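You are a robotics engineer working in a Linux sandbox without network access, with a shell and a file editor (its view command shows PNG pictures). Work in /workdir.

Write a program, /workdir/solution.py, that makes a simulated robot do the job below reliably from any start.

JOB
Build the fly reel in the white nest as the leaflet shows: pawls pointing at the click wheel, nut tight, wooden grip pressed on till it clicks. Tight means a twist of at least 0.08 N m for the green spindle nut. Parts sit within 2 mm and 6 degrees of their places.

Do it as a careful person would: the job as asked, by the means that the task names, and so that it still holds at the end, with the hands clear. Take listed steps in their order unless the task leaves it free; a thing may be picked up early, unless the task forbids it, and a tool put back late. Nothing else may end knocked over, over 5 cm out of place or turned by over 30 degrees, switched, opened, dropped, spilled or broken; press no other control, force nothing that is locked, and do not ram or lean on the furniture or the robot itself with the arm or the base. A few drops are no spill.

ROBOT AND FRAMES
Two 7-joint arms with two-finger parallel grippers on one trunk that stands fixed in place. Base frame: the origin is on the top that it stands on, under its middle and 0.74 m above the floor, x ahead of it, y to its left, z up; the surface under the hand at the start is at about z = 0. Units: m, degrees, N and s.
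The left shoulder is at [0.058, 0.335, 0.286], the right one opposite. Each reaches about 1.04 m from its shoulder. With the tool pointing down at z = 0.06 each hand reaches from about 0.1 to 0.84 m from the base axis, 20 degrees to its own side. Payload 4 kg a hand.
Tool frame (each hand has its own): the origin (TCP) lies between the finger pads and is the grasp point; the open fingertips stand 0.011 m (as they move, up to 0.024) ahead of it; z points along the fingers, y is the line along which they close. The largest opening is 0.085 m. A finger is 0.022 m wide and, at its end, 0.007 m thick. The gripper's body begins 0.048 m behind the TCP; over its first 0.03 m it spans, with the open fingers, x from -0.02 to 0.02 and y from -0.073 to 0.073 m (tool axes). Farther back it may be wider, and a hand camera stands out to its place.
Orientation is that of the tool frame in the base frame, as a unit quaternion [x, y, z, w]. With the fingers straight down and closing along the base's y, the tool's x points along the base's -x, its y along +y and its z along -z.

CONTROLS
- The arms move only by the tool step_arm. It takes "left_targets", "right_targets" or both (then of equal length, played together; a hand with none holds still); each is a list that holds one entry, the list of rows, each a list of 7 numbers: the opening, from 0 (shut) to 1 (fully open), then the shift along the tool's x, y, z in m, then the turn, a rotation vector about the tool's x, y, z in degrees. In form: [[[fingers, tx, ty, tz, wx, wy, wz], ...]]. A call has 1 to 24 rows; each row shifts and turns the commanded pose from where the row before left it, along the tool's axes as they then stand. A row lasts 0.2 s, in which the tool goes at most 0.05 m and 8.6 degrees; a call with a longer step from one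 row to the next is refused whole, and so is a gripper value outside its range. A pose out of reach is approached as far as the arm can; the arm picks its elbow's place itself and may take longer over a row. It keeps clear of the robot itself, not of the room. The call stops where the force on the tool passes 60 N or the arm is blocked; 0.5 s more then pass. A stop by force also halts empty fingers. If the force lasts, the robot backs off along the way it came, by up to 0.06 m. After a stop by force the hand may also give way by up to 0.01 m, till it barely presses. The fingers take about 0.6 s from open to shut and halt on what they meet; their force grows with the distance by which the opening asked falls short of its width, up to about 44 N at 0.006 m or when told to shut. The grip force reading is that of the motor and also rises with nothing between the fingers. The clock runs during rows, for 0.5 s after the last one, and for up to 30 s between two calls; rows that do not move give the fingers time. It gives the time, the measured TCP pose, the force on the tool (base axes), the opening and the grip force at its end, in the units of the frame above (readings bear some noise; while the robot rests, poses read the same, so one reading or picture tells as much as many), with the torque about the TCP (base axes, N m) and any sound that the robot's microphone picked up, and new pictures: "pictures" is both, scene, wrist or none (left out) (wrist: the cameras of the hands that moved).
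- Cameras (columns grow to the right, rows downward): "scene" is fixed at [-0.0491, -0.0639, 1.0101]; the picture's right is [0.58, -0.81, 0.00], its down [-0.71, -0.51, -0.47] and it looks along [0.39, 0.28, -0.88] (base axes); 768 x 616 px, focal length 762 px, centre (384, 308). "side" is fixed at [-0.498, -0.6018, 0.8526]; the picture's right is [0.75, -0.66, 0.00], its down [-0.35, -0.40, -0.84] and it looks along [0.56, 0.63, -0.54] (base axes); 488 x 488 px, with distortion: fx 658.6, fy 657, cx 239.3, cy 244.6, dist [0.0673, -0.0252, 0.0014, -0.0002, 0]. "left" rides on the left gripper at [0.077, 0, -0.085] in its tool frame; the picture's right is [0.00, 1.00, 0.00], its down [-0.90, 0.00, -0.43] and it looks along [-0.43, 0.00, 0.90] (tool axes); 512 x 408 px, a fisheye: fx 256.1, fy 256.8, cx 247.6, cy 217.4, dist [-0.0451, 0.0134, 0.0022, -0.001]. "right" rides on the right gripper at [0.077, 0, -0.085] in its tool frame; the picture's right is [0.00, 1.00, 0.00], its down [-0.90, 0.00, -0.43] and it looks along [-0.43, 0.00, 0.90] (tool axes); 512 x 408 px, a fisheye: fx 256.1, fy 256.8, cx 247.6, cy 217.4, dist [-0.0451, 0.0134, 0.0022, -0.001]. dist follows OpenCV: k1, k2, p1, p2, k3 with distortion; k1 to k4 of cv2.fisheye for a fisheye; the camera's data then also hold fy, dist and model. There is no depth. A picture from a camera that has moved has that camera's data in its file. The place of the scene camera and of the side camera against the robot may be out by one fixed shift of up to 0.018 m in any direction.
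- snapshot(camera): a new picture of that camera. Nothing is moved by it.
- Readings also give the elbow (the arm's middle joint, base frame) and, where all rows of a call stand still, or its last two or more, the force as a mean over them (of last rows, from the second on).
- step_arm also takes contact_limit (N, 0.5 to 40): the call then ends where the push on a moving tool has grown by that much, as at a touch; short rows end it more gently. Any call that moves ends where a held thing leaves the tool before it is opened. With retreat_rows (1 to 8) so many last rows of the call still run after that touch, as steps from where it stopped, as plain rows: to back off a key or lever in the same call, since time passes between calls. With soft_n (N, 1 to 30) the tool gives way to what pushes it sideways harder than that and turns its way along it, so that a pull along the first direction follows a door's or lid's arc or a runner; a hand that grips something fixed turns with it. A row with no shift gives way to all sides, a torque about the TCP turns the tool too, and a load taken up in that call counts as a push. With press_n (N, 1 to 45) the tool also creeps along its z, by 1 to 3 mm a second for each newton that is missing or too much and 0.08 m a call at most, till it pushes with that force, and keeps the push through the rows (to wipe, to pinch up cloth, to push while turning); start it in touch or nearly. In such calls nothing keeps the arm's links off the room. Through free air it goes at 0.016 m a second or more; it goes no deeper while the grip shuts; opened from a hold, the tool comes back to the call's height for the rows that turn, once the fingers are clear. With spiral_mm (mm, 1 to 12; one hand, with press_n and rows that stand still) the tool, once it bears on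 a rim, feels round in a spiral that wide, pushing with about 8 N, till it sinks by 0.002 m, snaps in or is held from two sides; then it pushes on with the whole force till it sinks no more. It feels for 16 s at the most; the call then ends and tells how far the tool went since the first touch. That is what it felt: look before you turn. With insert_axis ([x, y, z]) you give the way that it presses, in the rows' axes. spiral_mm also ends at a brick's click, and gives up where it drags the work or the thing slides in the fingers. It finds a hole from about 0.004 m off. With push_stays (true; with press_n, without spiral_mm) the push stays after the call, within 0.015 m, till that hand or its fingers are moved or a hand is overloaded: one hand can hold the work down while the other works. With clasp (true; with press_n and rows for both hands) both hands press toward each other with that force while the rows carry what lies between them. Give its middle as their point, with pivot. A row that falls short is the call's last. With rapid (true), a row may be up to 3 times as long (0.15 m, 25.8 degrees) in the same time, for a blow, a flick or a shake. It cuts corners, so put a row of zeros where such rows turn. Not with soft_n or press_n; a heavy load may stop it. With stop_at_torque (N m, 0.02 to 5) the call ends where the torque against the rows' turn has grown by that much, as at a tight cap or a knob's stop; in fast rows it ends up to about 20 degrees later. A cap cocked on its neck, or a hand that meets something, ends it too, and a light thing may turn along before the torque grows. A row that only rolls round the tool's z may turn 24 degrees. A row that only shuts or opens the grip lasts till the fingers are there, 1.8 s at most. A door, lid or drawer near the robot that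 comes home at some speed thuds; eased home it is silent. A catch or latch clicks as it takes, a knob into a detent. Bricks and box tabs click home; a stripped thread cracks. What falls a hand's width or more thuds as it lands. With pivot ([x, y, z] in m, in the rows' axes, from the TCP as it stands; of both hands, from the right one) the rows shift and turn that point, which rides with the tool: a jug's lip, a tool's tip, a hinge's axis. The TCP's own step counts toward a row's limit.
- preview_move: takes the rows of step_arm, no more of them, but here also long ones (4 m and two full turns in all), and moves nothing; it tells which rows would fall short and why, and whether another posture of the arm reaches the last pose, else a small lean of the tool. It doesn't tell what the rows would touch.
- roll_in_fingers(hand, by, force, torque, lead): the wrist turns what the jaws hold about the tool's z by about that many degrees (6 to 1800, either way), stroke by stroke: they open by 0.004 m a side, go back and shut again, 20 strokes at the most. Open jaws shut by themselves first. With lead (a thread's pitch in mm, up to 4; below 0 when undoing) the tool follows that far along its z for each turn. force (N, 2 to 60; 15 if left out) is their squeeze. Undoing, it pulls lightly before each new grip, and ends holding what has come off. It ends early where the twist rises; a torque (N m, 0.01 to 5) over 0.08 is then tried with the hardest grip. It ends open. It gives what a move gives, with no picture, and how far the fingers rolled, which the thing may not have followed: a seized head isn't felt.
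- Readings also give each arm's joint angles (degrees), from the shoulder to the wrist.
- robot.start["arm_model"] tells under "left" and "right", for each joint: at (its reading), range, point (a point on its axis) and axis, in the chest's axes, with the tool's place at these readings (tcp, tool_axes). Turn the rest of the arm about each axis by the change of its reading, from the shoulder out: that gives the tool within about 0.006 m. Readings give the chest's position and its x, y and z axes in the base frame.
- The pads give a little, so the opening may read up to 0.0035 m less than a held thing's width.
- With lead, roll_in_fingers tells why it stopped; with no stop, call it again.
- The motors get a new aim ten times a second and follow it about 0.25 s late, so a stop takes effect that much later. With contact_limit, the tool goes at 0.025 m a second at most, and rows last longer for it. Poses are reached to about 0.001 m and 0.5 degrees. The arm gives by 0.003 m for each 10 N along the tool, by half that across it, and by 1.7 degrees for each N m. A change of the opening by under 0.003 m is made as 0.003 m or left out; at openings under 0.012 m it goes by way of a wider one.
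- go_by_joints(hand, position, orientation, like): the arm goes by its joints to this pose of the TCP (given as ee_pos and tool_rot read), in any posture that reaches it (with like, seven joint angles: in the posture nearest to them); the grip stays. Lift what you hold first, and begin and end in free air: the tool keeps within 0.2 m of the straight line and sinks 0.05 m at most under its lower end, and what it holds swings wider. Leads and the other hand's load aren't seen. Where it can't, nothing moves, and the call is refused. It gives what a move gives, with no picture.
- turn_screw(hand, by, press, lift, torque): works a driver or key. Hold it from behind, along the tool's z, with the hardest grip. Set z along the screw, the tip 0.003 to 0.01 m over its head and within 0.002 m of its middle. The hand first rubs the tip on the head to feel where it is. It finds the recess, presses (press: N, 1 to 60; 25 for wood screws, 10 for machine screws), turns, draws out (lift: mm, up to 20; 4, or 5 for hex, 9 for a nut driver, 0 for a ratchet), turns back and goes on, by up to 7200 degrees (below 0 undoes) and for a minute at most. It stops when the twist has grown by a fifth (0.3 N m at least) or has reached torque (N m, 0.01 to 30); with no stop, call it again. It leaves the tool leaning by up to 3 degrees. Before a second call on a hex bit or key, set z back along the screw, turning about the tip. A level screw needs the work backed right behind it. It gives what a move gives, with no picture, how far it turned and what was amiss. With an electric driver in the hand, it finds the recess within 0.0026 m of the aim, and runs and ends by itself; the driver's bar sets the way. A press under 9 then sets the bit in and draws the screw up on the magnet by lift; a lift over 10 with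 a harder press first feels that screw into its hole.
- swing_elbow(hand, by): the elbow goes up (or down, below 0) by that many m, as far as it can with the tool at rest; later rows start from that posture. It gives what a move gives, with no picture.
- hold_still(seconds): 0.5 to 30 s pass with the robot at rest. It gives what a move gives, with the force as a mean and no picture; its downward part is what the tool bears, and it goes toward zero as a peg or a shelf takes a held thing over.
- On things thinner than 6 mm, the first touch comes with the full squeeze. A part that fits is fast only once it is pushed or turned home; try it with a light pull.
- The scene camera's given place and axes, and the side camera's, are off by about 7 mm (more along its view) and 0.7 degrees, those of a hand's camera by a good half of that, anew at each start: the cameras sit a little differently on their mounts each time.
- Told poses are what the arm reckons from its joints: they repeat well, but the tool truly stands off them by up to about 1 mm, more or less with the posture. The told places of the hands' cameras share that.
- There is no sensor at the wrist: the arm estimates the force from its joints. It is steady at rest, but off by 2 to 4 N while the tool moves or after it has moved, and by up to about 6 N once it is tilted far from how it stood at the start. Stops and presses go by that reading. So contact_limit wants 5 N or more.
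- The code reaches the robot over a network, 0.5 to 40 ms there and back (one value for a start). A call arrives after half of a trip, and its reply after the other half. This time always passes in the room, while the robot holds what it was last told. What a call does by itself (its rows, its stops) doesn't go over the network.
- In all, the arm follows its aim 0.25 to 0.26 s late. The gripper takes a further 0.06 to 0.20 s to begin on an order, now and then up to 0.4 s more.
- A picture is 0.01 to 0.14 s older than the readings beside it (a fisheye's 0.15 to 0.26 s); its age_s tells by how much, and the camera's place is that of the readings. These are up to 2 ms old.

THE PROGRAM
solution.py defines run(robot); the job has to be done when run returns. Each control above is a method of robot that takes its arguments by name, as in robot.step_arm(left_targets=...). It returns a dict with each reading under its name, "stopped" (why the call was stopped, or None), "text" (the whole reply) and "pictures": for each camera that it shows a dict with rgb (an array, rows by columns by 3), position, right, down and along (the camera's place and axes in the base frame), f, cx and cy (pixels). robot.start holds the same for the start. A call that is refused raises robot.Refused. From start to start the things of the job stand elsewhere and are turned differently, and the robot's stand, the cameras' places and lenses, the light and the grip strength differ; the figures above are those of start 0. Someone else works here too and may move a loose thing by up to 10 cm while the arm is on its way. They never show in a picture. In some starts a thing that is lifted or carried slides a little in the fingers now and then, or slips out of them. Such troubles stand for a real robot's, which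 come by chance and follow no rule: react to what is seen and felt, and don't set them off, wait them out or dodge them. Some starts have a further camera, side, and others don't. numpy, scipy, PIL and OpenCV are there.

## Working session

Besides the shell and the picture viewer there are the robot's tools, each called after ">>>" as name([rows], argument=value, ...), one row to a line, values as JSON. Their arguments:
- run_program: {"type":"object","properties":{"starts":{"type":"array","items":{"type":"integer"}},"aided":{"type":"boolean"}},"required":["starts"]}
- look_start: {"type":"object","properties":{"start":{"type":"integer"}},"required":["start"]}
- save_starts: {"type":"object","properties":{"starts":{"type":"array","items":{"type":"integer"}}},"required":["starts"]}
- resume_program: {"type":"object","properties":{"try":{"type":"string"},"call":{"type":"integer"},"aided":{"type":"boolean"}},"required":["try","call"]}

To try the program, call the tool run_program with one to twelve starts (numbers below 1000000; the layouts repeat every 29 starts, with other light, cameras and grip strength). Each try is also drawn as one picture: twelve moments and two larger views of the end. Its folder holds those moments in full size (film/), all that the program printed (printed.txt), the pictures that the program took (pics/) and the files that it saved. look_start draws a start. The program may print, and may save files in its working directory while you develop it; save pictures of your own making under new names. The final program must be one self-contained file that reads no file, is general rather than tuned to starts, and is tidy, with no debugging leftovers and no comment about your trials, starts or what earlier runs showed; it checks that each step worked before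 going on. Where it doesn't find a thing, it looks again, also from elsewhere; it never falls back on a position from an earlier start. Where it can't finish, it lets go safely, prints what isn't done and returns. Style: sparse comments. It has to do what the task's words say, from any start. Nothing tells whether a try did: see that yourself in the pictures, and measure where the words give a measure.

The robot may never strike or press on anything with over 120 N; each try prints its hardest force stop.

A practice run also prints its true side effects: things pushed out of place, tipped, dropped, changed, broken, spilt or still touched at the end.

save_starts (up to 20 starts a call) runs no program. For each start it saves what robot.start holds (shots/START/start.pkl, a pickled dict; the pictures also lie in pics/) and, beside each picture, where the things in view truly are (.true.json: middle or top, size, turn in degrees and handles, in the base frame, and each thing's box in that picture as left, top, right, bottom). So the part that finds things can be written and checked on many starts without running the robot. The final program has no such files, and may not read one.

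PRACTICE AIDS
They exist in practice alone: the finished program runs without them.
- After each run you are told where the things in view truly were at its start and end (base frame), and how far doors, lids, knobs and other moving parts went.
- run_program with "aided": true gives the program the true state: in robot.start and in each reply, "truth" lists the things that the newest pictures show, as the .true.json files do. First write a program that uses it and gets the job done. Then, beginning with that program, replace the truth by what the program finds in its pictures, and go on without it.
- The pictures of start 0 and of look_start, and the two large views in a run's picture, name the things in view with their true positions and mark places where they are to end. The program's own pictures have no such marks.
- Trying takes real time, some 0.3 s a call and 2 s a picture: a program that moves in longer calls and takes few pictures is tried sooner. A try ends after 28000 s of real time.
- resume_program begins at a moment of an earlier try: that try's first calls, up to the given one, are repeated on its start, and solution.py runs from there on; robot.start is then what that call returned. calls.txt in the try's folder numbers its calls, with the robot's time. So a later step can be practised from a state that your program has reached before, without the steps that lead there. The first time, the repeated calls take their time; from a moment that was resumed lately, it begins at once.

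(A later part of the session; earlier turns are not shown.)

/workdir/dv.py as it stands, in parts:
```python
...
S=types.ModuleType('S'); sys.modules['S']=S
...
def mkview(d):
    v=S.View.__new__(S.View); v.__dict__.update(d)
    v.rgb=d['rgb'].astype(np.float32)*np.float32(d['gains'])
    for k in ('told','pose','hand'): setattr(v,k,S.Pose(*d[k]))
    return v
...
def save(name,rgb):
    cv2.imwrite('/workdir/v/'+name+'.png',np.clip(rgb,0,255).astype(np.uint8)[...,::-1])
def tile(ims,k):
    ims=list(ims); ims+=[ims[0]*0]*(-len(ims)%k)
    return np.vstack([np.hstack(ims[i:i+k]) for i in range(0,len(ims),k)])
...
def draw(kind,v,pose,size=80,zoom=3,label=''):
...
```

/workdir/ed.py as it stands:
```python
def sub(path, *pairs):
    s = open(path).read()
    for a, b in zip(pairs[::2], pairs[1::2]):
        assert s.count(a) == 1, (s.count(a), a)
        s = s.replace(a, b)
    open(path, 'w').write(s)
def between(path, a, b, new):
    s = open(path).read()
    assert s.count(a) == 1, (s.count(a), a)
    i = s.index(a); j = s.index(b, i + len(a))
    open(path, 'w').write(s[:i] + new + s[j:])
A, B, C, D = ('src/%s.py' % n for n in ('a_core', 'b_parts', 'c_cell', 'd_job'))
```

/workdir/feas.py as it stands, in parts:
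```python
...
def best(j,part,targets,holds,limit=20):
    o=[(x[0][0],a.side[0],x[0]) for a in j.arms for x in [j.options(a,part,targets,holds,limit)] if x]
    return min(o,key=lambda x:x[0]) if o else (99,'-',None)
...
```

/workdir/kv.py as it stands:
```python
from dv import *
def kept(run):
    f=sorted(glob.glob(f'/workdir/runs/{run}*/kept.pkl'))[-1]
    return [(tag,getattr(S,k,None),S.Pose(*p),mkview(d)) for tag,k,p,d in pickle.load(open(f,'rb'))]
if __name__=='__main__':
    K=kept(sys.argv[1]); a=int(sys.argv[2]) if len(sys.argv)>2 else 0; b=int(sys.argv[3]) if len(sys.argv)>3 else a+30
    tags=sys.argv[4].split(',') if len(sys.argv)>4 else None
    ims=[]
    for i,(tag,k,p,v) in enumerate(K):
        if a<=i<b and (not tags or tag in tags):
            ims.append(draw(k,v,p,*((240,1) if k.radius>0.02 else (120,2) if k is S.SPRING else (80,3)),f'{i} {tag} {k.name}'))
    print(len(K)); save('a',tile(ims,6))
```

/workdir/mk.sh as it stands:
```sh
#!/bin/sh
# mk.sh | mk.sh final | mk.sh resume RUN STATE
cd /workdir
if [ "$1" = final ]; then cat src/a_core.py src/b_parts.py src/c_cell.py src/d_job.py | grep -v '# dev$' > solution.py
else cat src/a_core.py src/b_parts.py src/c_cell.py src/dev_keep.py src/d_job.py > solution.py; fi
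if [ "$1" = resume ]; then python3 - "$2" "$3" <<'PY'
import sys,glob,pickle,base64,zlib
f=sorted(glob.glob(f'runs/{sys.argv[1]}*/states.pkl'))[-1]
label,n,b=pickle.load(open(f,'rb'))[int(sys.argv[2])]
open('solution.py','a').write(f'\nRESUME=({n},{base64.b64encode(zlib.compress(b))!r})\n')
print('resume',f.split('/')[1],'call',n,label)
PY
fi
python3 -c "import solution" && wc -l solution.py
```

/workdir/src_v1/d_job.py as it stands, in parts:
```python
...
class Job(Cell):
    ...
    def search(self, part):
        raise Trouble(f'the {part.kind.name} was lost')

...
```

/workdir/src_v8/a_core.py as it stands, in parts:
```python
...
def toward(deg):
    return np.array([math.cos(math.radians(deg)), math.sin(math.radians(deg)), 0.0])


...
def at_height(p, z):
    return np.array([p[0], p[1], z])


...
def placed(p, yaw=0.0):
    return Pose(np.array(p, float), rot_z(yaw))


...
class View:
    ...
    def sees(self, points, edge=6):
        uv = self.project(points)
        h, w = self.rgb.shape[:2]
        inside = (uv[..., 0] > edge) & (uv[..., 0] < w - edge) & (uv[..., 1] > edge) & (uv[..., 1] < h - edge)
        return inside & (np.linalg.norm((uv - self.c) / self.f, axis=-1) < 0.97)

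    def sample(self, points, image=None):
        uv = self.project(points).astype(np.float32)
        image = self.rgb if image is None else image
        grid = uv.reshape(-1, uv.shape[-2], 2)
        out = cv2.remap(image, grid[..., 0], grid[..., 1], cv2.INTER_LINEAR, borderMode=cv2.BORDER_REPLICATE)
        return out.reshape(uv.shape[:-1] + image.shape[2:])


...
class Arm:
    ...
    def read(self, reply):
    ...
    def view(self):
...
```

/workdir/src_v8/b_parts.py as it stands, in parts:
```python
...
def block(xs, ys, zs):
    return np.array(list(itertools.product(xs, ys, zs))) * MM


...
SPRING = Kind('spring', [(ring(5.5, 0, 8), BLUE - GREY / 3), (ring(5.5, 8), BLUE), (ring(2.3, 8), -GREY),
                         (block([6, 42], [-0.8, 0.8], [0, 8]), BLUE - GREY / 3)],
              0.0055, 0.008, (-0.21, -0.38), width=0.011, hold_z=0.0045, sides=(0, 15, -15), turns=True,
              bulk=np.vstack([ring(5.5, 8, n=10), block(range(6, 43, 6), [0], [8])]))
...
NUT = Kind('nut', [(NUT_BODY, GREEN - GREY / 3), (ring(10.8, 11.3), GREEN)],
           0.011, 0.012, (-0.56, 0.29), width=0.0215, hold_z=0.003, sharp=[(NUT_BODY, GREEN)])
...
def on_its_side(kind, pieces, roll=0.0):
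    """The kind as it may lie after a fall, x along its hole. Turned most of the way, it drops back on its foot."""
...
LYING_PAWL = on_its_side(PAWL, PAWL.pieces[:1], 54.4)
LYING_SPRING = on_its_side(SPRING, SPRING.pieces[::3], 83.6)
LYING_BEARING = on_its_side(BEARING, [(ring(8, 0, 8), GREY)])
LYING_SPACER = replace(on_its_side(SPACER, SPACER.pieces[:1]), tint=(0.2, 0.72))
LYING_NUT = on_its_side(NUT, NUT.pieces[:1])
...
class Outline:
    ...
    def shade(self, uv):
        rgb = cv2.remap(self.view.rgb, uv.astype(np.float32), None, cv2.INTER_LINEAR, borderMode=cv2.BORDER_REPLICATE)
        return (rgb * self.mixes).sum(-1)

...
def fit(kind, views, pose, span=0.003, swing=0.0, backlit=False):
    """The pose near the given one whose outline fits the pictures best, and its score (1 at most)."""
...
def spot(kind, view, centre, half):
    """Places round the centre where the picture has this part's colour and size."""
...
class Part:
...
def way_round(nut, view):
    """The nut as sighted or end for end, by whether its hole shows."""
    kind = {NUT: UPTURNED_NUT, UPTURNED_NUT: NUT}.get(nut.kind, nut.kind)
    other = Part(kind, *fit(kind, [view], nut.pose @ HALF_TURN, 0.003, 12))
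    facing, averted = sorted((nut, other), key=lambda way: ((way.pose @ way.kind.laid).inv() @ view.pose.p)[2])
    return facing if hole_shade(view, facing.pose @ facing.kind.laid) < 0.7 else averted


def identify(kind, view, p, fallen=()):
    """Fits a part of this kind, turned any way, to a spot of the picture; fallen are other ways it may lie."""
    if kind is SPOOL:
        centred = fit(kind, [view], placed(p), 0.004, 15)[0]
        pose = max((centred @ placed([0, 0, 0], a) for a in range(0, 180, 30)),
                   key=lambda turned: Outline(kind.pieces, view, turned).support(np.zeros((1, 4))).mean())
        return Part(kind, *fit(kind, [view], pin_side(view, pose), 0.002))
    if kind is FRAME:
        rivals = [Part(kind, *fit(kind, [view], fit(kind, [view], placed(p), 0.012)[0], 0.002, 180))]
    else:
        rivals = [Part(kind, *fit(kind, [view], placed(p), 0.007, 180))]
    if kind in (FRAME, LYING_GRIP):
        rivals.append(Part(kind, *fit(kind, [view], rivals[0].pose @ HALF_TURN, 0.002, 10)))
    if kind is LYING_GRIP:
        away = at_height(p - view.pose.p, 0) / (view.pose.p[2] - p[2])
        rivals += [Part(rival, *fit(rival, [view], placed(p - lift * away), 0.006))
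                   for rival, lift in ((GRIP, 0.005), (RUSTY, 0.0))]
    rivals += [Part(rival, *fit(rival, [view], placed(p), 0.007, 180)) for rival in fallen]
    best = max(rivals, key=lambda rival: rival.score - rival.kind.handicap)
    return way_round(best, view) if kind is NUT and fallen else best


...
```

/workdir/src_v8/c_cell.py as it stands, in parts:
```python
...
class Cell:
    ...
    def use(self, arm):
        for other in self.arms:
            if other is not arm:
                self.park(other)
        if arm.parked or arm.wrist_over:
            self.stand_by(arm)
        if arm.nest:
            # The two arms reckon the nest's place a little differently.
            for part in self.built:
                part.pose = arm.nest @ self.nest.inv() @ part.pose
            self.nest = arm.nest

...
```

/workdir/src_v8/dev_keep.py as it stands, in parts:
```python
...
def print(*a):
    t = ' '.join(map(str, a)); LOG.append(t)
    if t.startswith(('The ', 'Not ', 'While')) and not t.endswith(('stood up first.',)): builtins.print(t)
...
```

View /workdir/v/a.png

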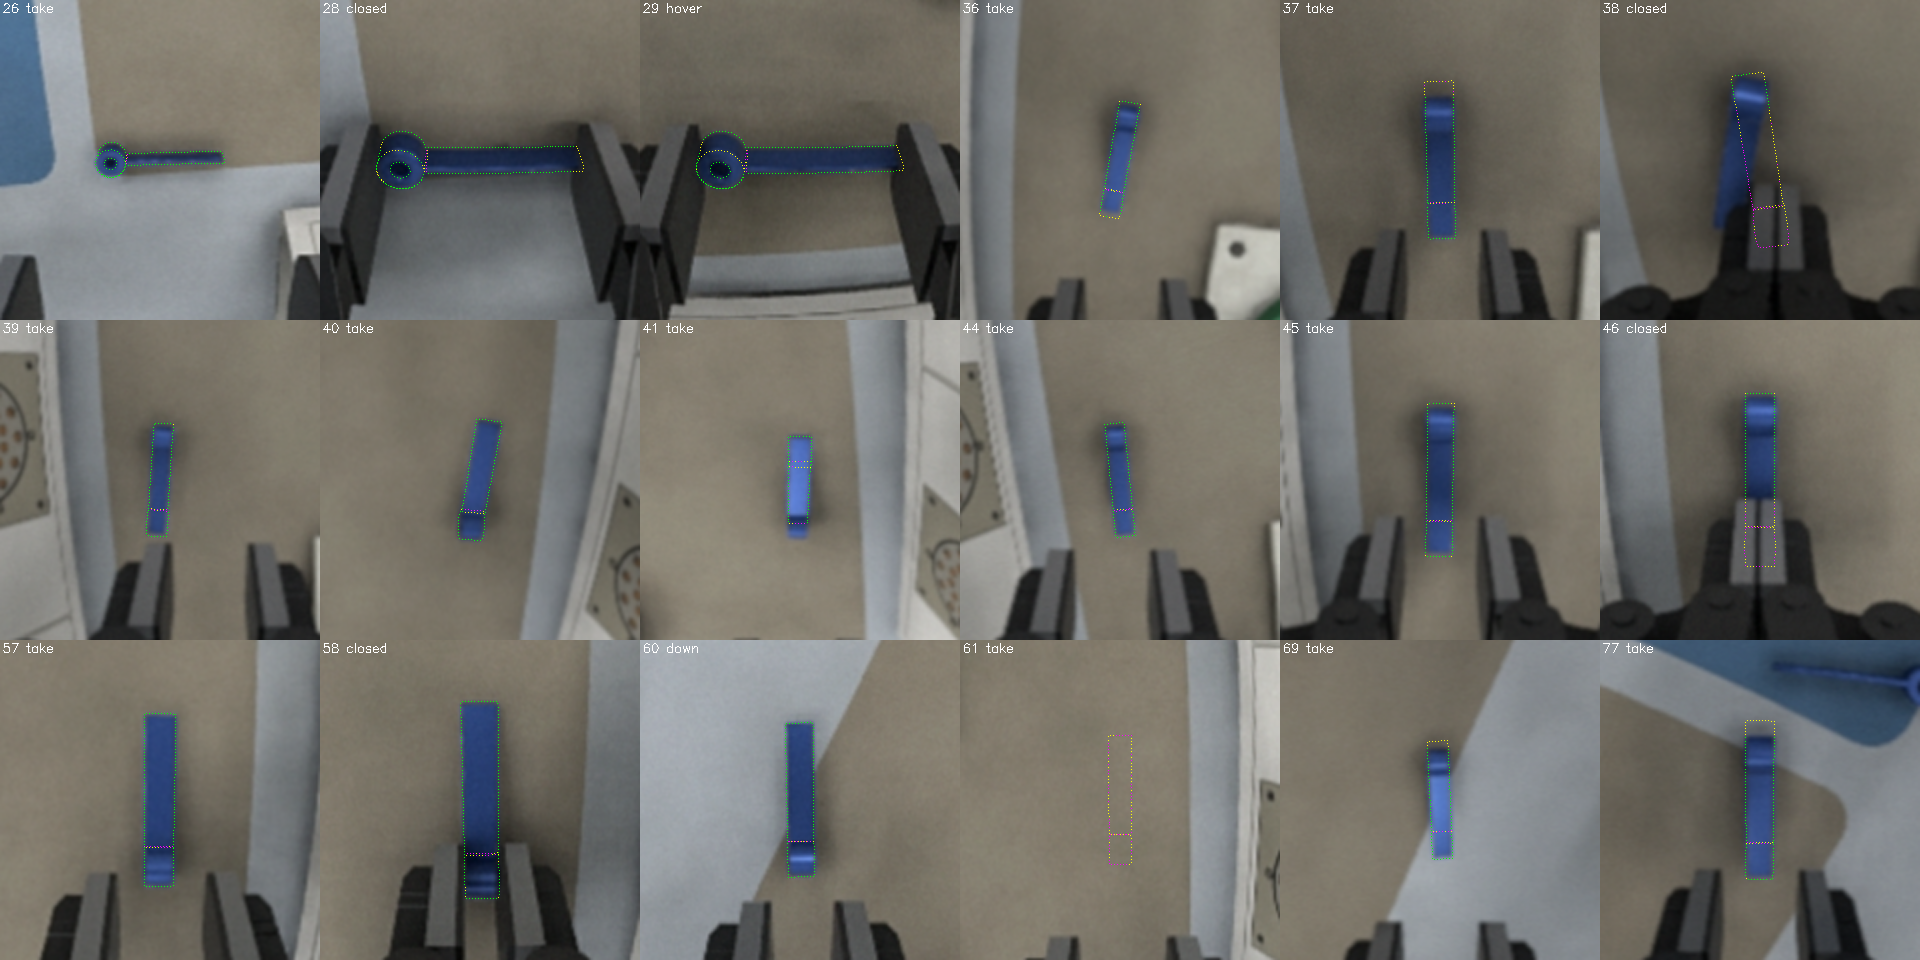

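```bash
cd /workdir && python3 - <<'E'
from ed import *
sub(B,"def identify(kind, view, p, fallen=()):",'''def eye_end(spring, view):
    """The lying spring as sighted or end for end, by which way its blade is of one even shade."""
    kind = spring.kind
    other = Part(kind, *fit(kind, [view], spring.pose @ placed([0, 2 * kind.hold_y, 0], 180), 0.007, 6))
    blade = kind.laid @ block(range(16, 40), [0], [2.5, 4, 5.5]).reshape(-1, 3, 3)
    return min((spring, other), key=lambda way: np.abs(np.diff(np.log(view.sample(way.pose @ blade).mean((1, 2)) + 8))).sum())


def identify(kind, view, p, fallen=()):''',
"    return way_round(best, view) if kind is NUT and fallen else best\n",
"    if kind is NUT and fallen:\n        return way_round(best, view)\n    return eye_end(best, view) if best.kind is LYING_SPRING else best\n",
"LYING_SPRING = on_its_side(SPRING, SPRING.pieces[::3], 83.6)\n",
"LYING_SPRING = on_its_side(SPRING, SPRING.pieces[::3], 83.6)\nLYING_SPRING.bulk = LYING_SPRING.laid @ np.vstack([SPRING.bulk, SPRING.bulk * [1, 1, 0.5], SPRING.bulk * [1, 1, 0]])\n")
sub(C,"if arm.parked or arm.wrist_over:","if arm.parked or arm.wrist_over or abs(arm.joints[0]) > 130:")
E
./mk.sh; cat > t.py <<'E'
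from kv import *
import collections
G=collections.Counter()
for d in sorted(glob.glob('runs/0[3-9]*_start*'))[int(sys.argv[1])::2]:
    if not os.path.exists(d+'/kept.pkl'): continue
    try: L=pickle.load(open(d+'/kept.pkl','rb'))
    except Exception: continue
    for i,(tag,k,p,v) in enumerate(L):
        if tag=='survey' or tag in('take','down') and 'SPRING' in k:
            T=[t for t in v.get('truth') or [] if t['name']=='pawl spring' and 0<t['centre'][2]<0.006 and 70<t['tilt']<110]
            if not T: continue
            t=T[0]; v=mkview(v); c=S.at_height(t['centre'],0)
            if not v.sees(c,25): continue
            sp=[q for kk in (S.SPRING,S.LYING_SPRING) for q in S.spot(kk,v,c,0.03)]
            if not sp: G[tag,'none']+=1; continue
            bs=[S.identify(S.SPRING,v,q,[S.LYING_SPRING]) for q in sp]
            b=max(bs,key=lambda b:b.score)
            e=(b.pose.p-c)@S.toward(t['yaw'])*1000
            G[d[5:],tag,b.kind is S.LYING_SPRING,int(round(e/6)*6)]+=1
for k,v in sorted(G.items(),key=str): print(k,v)
E
(python3 t.py 0 & python3 t.py 1; wait)
```

```text
1769 solution.py
('044_start63', 'survey', True, -30) 1
('050_start73', 'survey', False, 18) 1
('050_start73', 'survey', True, -18) 10
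('050_start73', 'take', True, -18) 16
('063_start101', 'down', True, 18) 3
('063_start101', 'survey', True, 18) 13
('063_start101', 'take', True, -24) 1
('063_start101', 'take', True, 18) 22
('survey', 'none') 1
```

```bash
cd /workdir && ./mk.sh resume 063_start101 5
```

```text
resume 063_start101 call 115 spring
1771 solution.py
```

>>> resume_program(try="063_start101", call=115, aided=true)

```text
start 101: the program ran to its end; ended at 1191 s after 324 calls; force stops 0; side effects: none; picture: runs/064_start101/film.png
truly, at the start (base frame, m): fly reel frame middle [0.197, 0.36, 0.031], turned -71.0 degrees; bronze click wheel middle [0.137, 0.138, 0.004], turned -96.0 degrees; red pawl middle [0.155, -0.016, 0.004], turned -54.0 degrees; pawl spring middle [0.514, -0.071, 0.004], turned 2.0 degrees; small spool bearing middle [0.402, 0.398, 0.004], turned -15.0 degrees; red pawl middle [0.205, 0.007, 0.004], turned -159.0 degrees; pawl spring middle [0.243, -0.152, 0.004], turned -64.0 degrees; small spool bearing middle [0.37, 0.312, 0.004], turned 128.0 degrees; brass bearing spacer middle [0.467, 0.189, 0.007], turned 117.0 degrees; fly reel spool middle [0.34, -0.003, 0.02], turned -36.0 degrees; green spindle nut middle [0.317, 0.305, 0.007], turned -84.0 degrees; wooden grip middle [0.266, 0.169, 0.007], turned 90.0 degrees; fly reel leaflet middle [0.614, 0.195, 0.133], turned -85.0 degrees; knurled rotor nut middle [0.409, -0.167, 0.007], turned -85.0 degrees; winged drag nut middle [0.463, -0.213, 0.01], turned -85.0 degrees; rusty bearing middle [0.339, -0.173, 0.006], turned -85.0 degrees
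truly, at the end (base frame, m): fly reel frame middle [0.349, 0.175, 0.037], turned -85.0 degrees; bronze click wheel middle [0.341, 0.174, 0.015], turned -105.0 degrees; red pawl middle [0.343, 0.153, 0.014], turned -86.0 degrees; pawl spring middle [0.34, 0.143, 0.014], turned -86.0 degrees; small spool bearing middle [0.341, 0.174, 0.045], turned -55.0 degrees; red pawl middle [0.339, 0.195, 0.014], turned 95.0 degrees; pawl spring middle [0.342, 0.205, 0.014], turned 94.0 degrees; small spool bearing middle [0.341, 0.174, 0.023], turned 103.0 degrees; brass bearing spacer middle [0.341, 0.174, 0.034], turned 103.0 degrees; fly reel spool middle [0.341, 0.174, 0.041], turned -86.0 degrees; green spindle nut middle [0.341, 0.174, 0.066], turned -98.0 degrees; wooden grip middle [0.344, 0.136, 0.061], turned 66.0 degrees; care kit case middle [0.255, 0.683, 0.012], turned -85.0 degrees; care kit leaflet middle [0.509, 0.749, 0.133], turned -85.0 degrees; bearing tube middle [0.077, 0.589, 0.029], turned -85.0 degrees
The spring once more: it had to be moved first.
The spring once more: the fingers did not get it.
The spring once more: it lay elsewhere.
The spring once more: the fingers did not get it.
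The spring once more: it lay elsewhere.
The spring once more: it slipped out of the fingers.
The grip once more: it had to be moved first.
The fly reel is built.
The verdict: 11 seen; frame z 0.037 tilt 0 odd: []
```

```bash
cd /workdir && grep -v "preview\|push" runs/064_start101*/log.txt | sed -n '1,/state 8 /p' | cut -c1-260; python3 - <<'E'
from kv import *
K=kept('064_start101')
ims=[]
for i,(tag,k,p,v) in enumerate(K):
    if 'spring' in k.name and len(ims)<18:
        ims.append(draw(k,v,p,160,2,f'{i} {tag}'))
save('a',tile(ims,6))
E
```

```text
== state 0 spring call 115
stock 8 / 8 [('spoo', 340, -3, 0, 0.98), ('nut', 316, 306, 0, 0.61), ('spac', 466, 189, 0, 0.65), ('spri', 463, 74, 0, 0.68), ('spri', 227, -158, 0, 0.54), ('bear', 369, 313, 0, 0.95), ('bear', 401, 398, 0, 0.91), ('grip', 266, 170, 0, 0.63)]
   unwound [-59.5, 27.4, 19.4, 63.5, -8.8, 90.7, -38.1]
stock 8 / 8 [('spoo', 340, -3, 0, 0.98), ('nut', 316, 306, 0, 0.61), ('spac', 467, 189, 0, 0.66), ('spri', 463, 74, 0, 0.75), ('spri', 258, -141, 0, 0.34), ('bear', 369, 312, 0, 0.98), ('bear', 401, 398, 0, 0.91), ('grip', 266, 170, 0, 0.63)]
plan spring right [90. -0.] [120.  -0.] [ 0.   0.  26.2] 8 1.1 [ 36.  59. -53.  57.  44.  81.  41.]
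  seen [-0.09  0.57] 0.0 0.68
  seen [0.42 0.  ] 0.2 0.64
  down [-0.61  0.3  -0.3 ] False [ 2.   0.8 -0.5]
  closed 0.008 0.46 [-0.05 -0.47  0.2 ] 0.0
  carried 0.008 0.49 [ 0.05 -0.    0.  ] 0.1
  lowered [-0.49 -0.23  2.9 ] True [1.7 0.7 0.3] 
  seen [ 0.1  -0.25] -0.6 0.63
The spring once more: it had to be moved first.
== state 1 spring call 162
plan spring right [29. -0.] [  0. -60.] [ 8.   18.17 19.86] 47 1.8 [ 34.  46. -53. 112.  50.  48.   6.]
  seen [0.44 0.41] 0.4 0.67
  seen [-1.68  4.65] 0.4 0.36
  down [0.43 0.54 0.14] False [ 1.2  0.7 -0.7]
   SHORT [209.37  67.46  19.86] [30. -0.] [214.1  63.   28.5] [30. -0.] [  7.6 -11.3  21.7] [50.5, 42.6, -26.1, 111.0, 32.7, 33.1, -68.2] {}
  closed 0.0196 0.18 [-2.82  6.66 -8.72] 1.7
The spring once more: the fingers did not get it.
== state 2 spring call 169
plan spring right [30. -0.] [  0. -60.] [ 8.   18.17 19.86] 47 5.6 [ 51.  42. -26. 111.  32.  34. -68.]
   SHORT [209.37  67.46 105.  ] [30. -0.] [205.2  71.3  92.8] [30.  1.] [ 2.   0.1 -0.7] [48.9, 36.8, -31.3, 106.0, 26.1, 45.2, -63.7] {}
  seen [-6.29 11.98] 0.2 0.68
The spring once more: it lay elsewhere.
== state 3 spring call 174
plan spring right [30. -0.] [  0. -60.] [ 8.   18.17 19.86] 47 1.6 [ 47.  35. -32. 106.  25.  46. -63.]
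  seen [ 0.24 -0.1 ] -0.2 0.64
  seen [-2.8   5.62] -0.0 0.33
  down [-0.03 -0.16 -0.26] False [ 0.9 -0.1  0.3]
   SHORT [200.53  84.96  19.86] [30. -0.] [204.2  84.1  29.3] [30. -0.] [ 7.  -5.7 18.4] [53.9, 43.8, -25.2, 107.1, 30.4, 35.9, -67.8] {}
  closed 0.0104 0.21 [-6.55  7.35 -9.6 ] -6.9
The spring once more: the fingers did not get it.
== state 4 spring call 181
plan spring right [30. -0.] [  0. -60.] [ 8.   18.17 19.86] 47 5.6 [ 54.  43. -26. 107.  30.  37. -67.]
   SHORT [200.53  84.96 105.  ] [30. -0.] [196.6  85.   93.2] [30.  0.] [ 1.9  1.2 -0.3] [51.5, 37.1, -29.8, 104.7, 24.9, 44.9, -64.0] {}
  seen [-6.87 15.49] 0.1 0.68
The spring once more: it lay elsewhere.
== state 5 spring call 186
plan spring right [30. -0.] [  0. -60.] [ 8.   18.17 19.86] 47 1.6 [ 52.  36. -29. 104.  24.  46. -63.]
  seen [-2.62  5.21] 0.6 0.45
  seen [-0.18  0.54] 0.1 0.33
  down [ 0.01 -0.38 -0.36] False [ 1.9 -0.2 -0.7]
  closed 0.0467 0.46 [-0.15  0.36 -1.69] 0.5
  carried 0.0467 0.52 [-0.15  0.12  0.  ] -0.5
   SHORT [180.84  89.3   39.35] [  0. -60.] [181.   89.1  38.8] [  0. -60.] [ 2.3  0.1 -3.2] [96.1, 62.3, -19.5, 105.1, 73.8, 80.3, -170.9] {'stopped': 'stopped in row 2 (right hand): the held thing left the tool; the commanded pose is now the measured one'}
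  lowered [0.76 0.4  5.9 ] True [ 1.8 -0.3 -2.7] 
The spring once more: it slipped out of the fingers.
== state 6 spring call 196
stock 8 / 8 [('spoo', 339, -3, 0, 0.97), ('nut', 316, 306, 0, 0.56), ('spac', 466, 189, 0, 0.65), ('spri', 183, 95, 0, 0.66), ('spri', 225, -159, 0, 0.54), ('bear', 369, 312, 0, 0.92), ('bear', 401, 398, 0, 0.88), ('grip', 265, 170, 0, 0.62)]
   unwound [-58.5, 27.6, 21.0, 63.4, -9.4, 90.8, -38.0]
stock 8 / 8 [('spoo', 340, -3, 0, 0.97), ('nut', 316, 306, 0, 0.56), ('spac', 467, 189, 0, 0.71), ('spri', 183, 95, 0, 0.66), ('spri', 225, -159, 0, 0.54), ('bear', 370, 312, 0, 0.99), ('bear', 401, 398, 0, 0.88), ('grip', 265, 170, 0, 0.62)]
stock 8 / 8 [('spoo', 340, -3, 0, 0.97), ('nut', 316, 306, 0, 0.56), ('spac', 467, 189, 0, 0.72), ('spri', 183, 95, 0, 0.66), ('spri', 225, -159, 0, 0.54), ('bear', 370, 312, 0, 0.99), ('bear', 402, 397, 0, 0.95), ('grip', 265, 170, 0, 0.62)]
plan spring left [68. -0.] [20. -0.] [ 0.   0.  26.7] 11 4.7 [-100.   35.  -93.  136.   26.   41.   49.]
  seen [ 0.03 -0.22] -0.2 0.54
  seen [ 0.08 -0.08] 0.3 0.44
  down [ 0.33 -0.28 -0.5 ] False [ 0.  -0.9  0.9]
  closed 0.0108 0.31 [ 0.75 -0.01 -0.92] 1.1
  carried 0.0108 0.62 [-0.25  0.06  0.  ] 0.1
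  base [-0.64  0.46] 0.21 0.4
  lowered [0.27 0.23 0.58] False [ 0.8 -0.7  4.7] 
  base [-0.64 -0.47] 0.41 0.47
  placed [ 0.06 -0.51] 0.2 0.57
== state 7 spring call 263
plan spring left [41. -0.] [201.  -0.] [ 0.   0.  26.7] 11 4.5 [ 10.  27. -34. 126.  27.  34. -83.]
  seen [ 1.51 -0.17] -0.3 0.47
  seen [ 0.66 -0.08] 0.2 0.42
  down [ 0.47  0.43 -0.2 ] False [ 0.6 -1.7 -0.5]
  closed 0.0108 0.27 [-1.1  -0.44  0.36] 0.9
  carried 0.0108 0.48 [ 0.23  0.06 -0.  ] 0.5
  base [ 0.46 -0.73] 0.0 0.31
  lowered [-0.54  0.78  1.76] False [-1.5  0.   6.4] 
  base [-0.14  0.7 ] -0.26 0.38
  placed [0.34 0.14] -0.6 0.51
== state 8 bearing call 277
```

View /workdir/v/a.png

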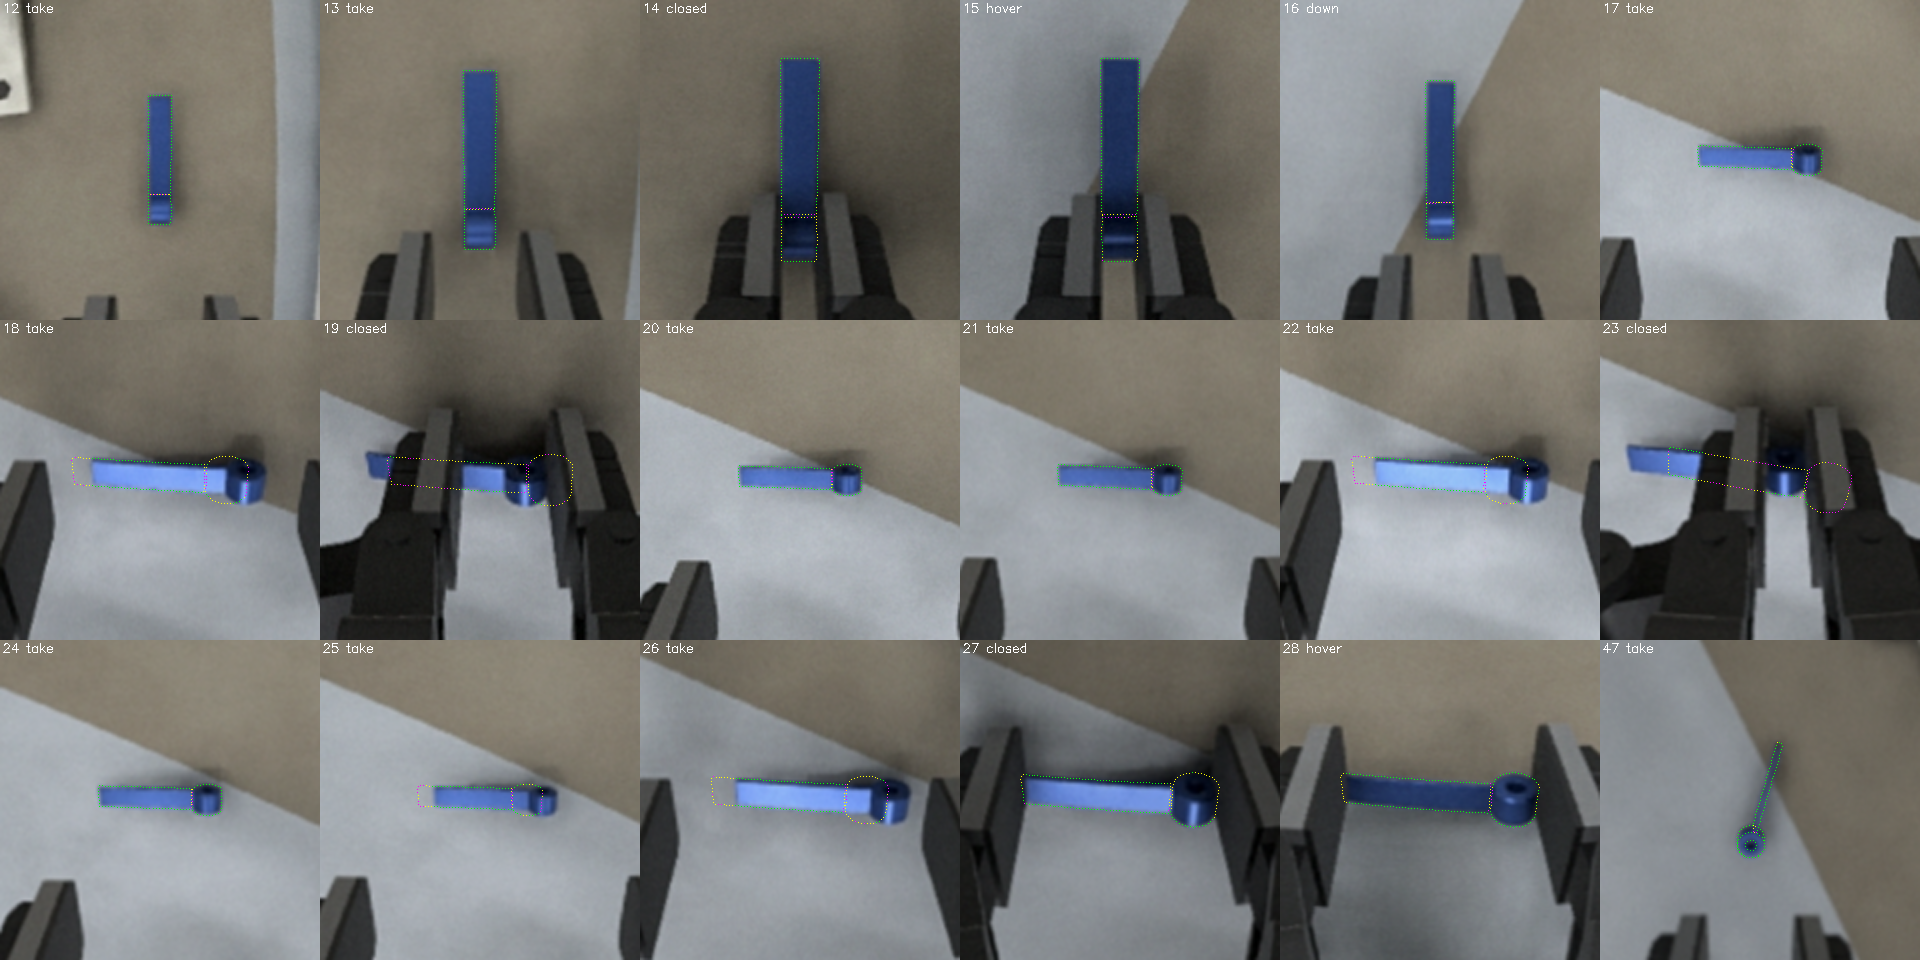

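```bash
cd /workdir && python3 - <<'E'
from ed import *
between(B,"    kind = spring.kind\n    other = Part(kind, *fit(kind, [view], spring.pose @","\n\n\ndef identify",'''    kind = spring.kind
    ways = [Part(kind, *fit(kind, [view], pose, 0.007, 6))
            for pose in (spring.pose, spring.pose @ placed([0, 2 * kind.hold_y, 0], 180))]
    blade = kind.laid @ block(range(16, 40), [0], [2.5, 4, 5.5]).reshape(-1, 3, 3)
    return min(ways, key=lambda way: np.abs(np.diff(np.log(view.sample(way.pose @ blade).mean((1, 2)) + 8))).sum())''')
E
./mk.sh; python3 - <<'E'
import glob,re,collections
C=collections.defaultdict(collections.Counter)
for f in sorted(glob.glob('/workdir/runs/0[3-9]*/log.txt')):
    for blk in open(f).read().split('== state'):
        m=re.search(r'plan (\w+(?: wheel)?) \w+ \[(.*?)\] \[(.*?)\] \[(.*?)\] (\d+) ',blk)
        if not m: continue
        lean=abs(float(m[2].split()[1]))>10, abs(float(m[3].split()[1])-float(m[2].split()[1]))>10
        w=re.search(r'once more: (.*)\.',blk)
        w=w[1] if w else 'ok'
        if 'first' in w: w='ok'
        if 'elsewhere' in w or 'not where' in w: continue
        C[m[1],m[5],lean][w[-22:]]+=1
for k,v in sorted(C.items()): print(k,dict(v))
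E
```

```text
1770 solution.py
('bearing', '16', (False, False)) {'ok': 101, 'it slid in the fingers': 3, 'ped out of the fingers': 1, ' fingers met something': 1}
('bearing', '16', (True, False)) {'ok': 23, ' fingers met something': 1, 'ped out of the fingers': 2}
('click wheel', '23', (False, False)) {'ok': 60, 'ped out of the fingers': 4, ' fingers met something': 3}
('click wheel', '23', (False, True)) {'ok': 1}
('click wheel', '23', (True, False)) {'ok': 12, 'fingers did not get it': 1}
('frame', '8', (False, False)) {'ok': 44, 'ped out of the fingers': 3, 'it slid in the fingers': 1}
('frame', '8', (True, False)) {'ok': 15, 'ped out of the fingers': 1, 'it met the pegs': 1}
('grip', '15', (False, False)) {'ok': 67, 'ped out of the fingers': 2}
('grip', '15', (True, False)) {'ok': 2}
('grip', '15', (True, True)) {'ok': 47, 'ped out of the fingers': 1}
('grip', '26', (False, False)) {'ok': 2}
('grip', '26', (True, False)) {'ok': 1}
('nut', '22', (False, False)) {'ok': 52, 'it slid in the fingers': 2, 't fell off the spindle': 4}
('nut', '22', (False, True)) {'ok': 2}
('nut', '22', (True, False)) {'ok': 3}
('pawl', '12', (False, False)) {'ok': 114, 'ot point the right way': 1, ' fingers met something': 1, 'it is not on its pin': 1, 'ped out of the fingers': 3, 'it slid in the fingers': 4}
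('pawl', '12', (True, False)) {'ok': 9}
('pawl', '14', (False, False)) {' fingers met something': 1}
('pawl', '14', (False, True)) {'ok': 2, ' fingers met something': 2}
('pawl', '14', (True, False)) {'fingers did not get it': 1, ' fingers met something': 1}
('pawl', '16', (True, False)) {'ok': 6}
('pawl', '16', (True, True)) {'ok': 1}
('pawl', '8', (False, False)) {'ok': 2}
('pawl', '8', (True, False)) {'ok': 1}
('spacer', '14', (False, False)) {'ok': 50, 'ped out of the fingers': 1, ' is not on the spindle': 1}
('spacer', '14', (True, False)) {'ok': 4}
('spool', '23', (False, False)) {'ok': 48, 'ped out of the fingers': 3}
('spring', '11', (False, False)) {'ok': 109, 'ped out of the fingers': 10, 'fingers did not get it': 5}
('spring', '11', (True, False)) {'ok': 6}
('spring', '2', (False, False)) {'hand did not get there': 1, 'ok': 2}
('spring', '2', (True, False)) {'ok': 1}
('spring', '47', (False, False)) {' fingers met something': 3, 'fingers did not get it': 1}
('spring', '47', (False, True)) {'fingers did not get it': 6, 'ok': 1, 'ped out of the fingers': 1}
('spring', '47', (True, False)) {' fingers met something': 5}
('spring', '48', (False, False)) {'ok': 2, 'ped out of the fingers': 1}
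('spring', '48', (True, False)) {'ok': 1}
('spring', '8', (False, False)) {'fingers did not get it': 1, 'ok': 4}
('spring', '8', (True, False)) {'fingers did not get it': 4}
```

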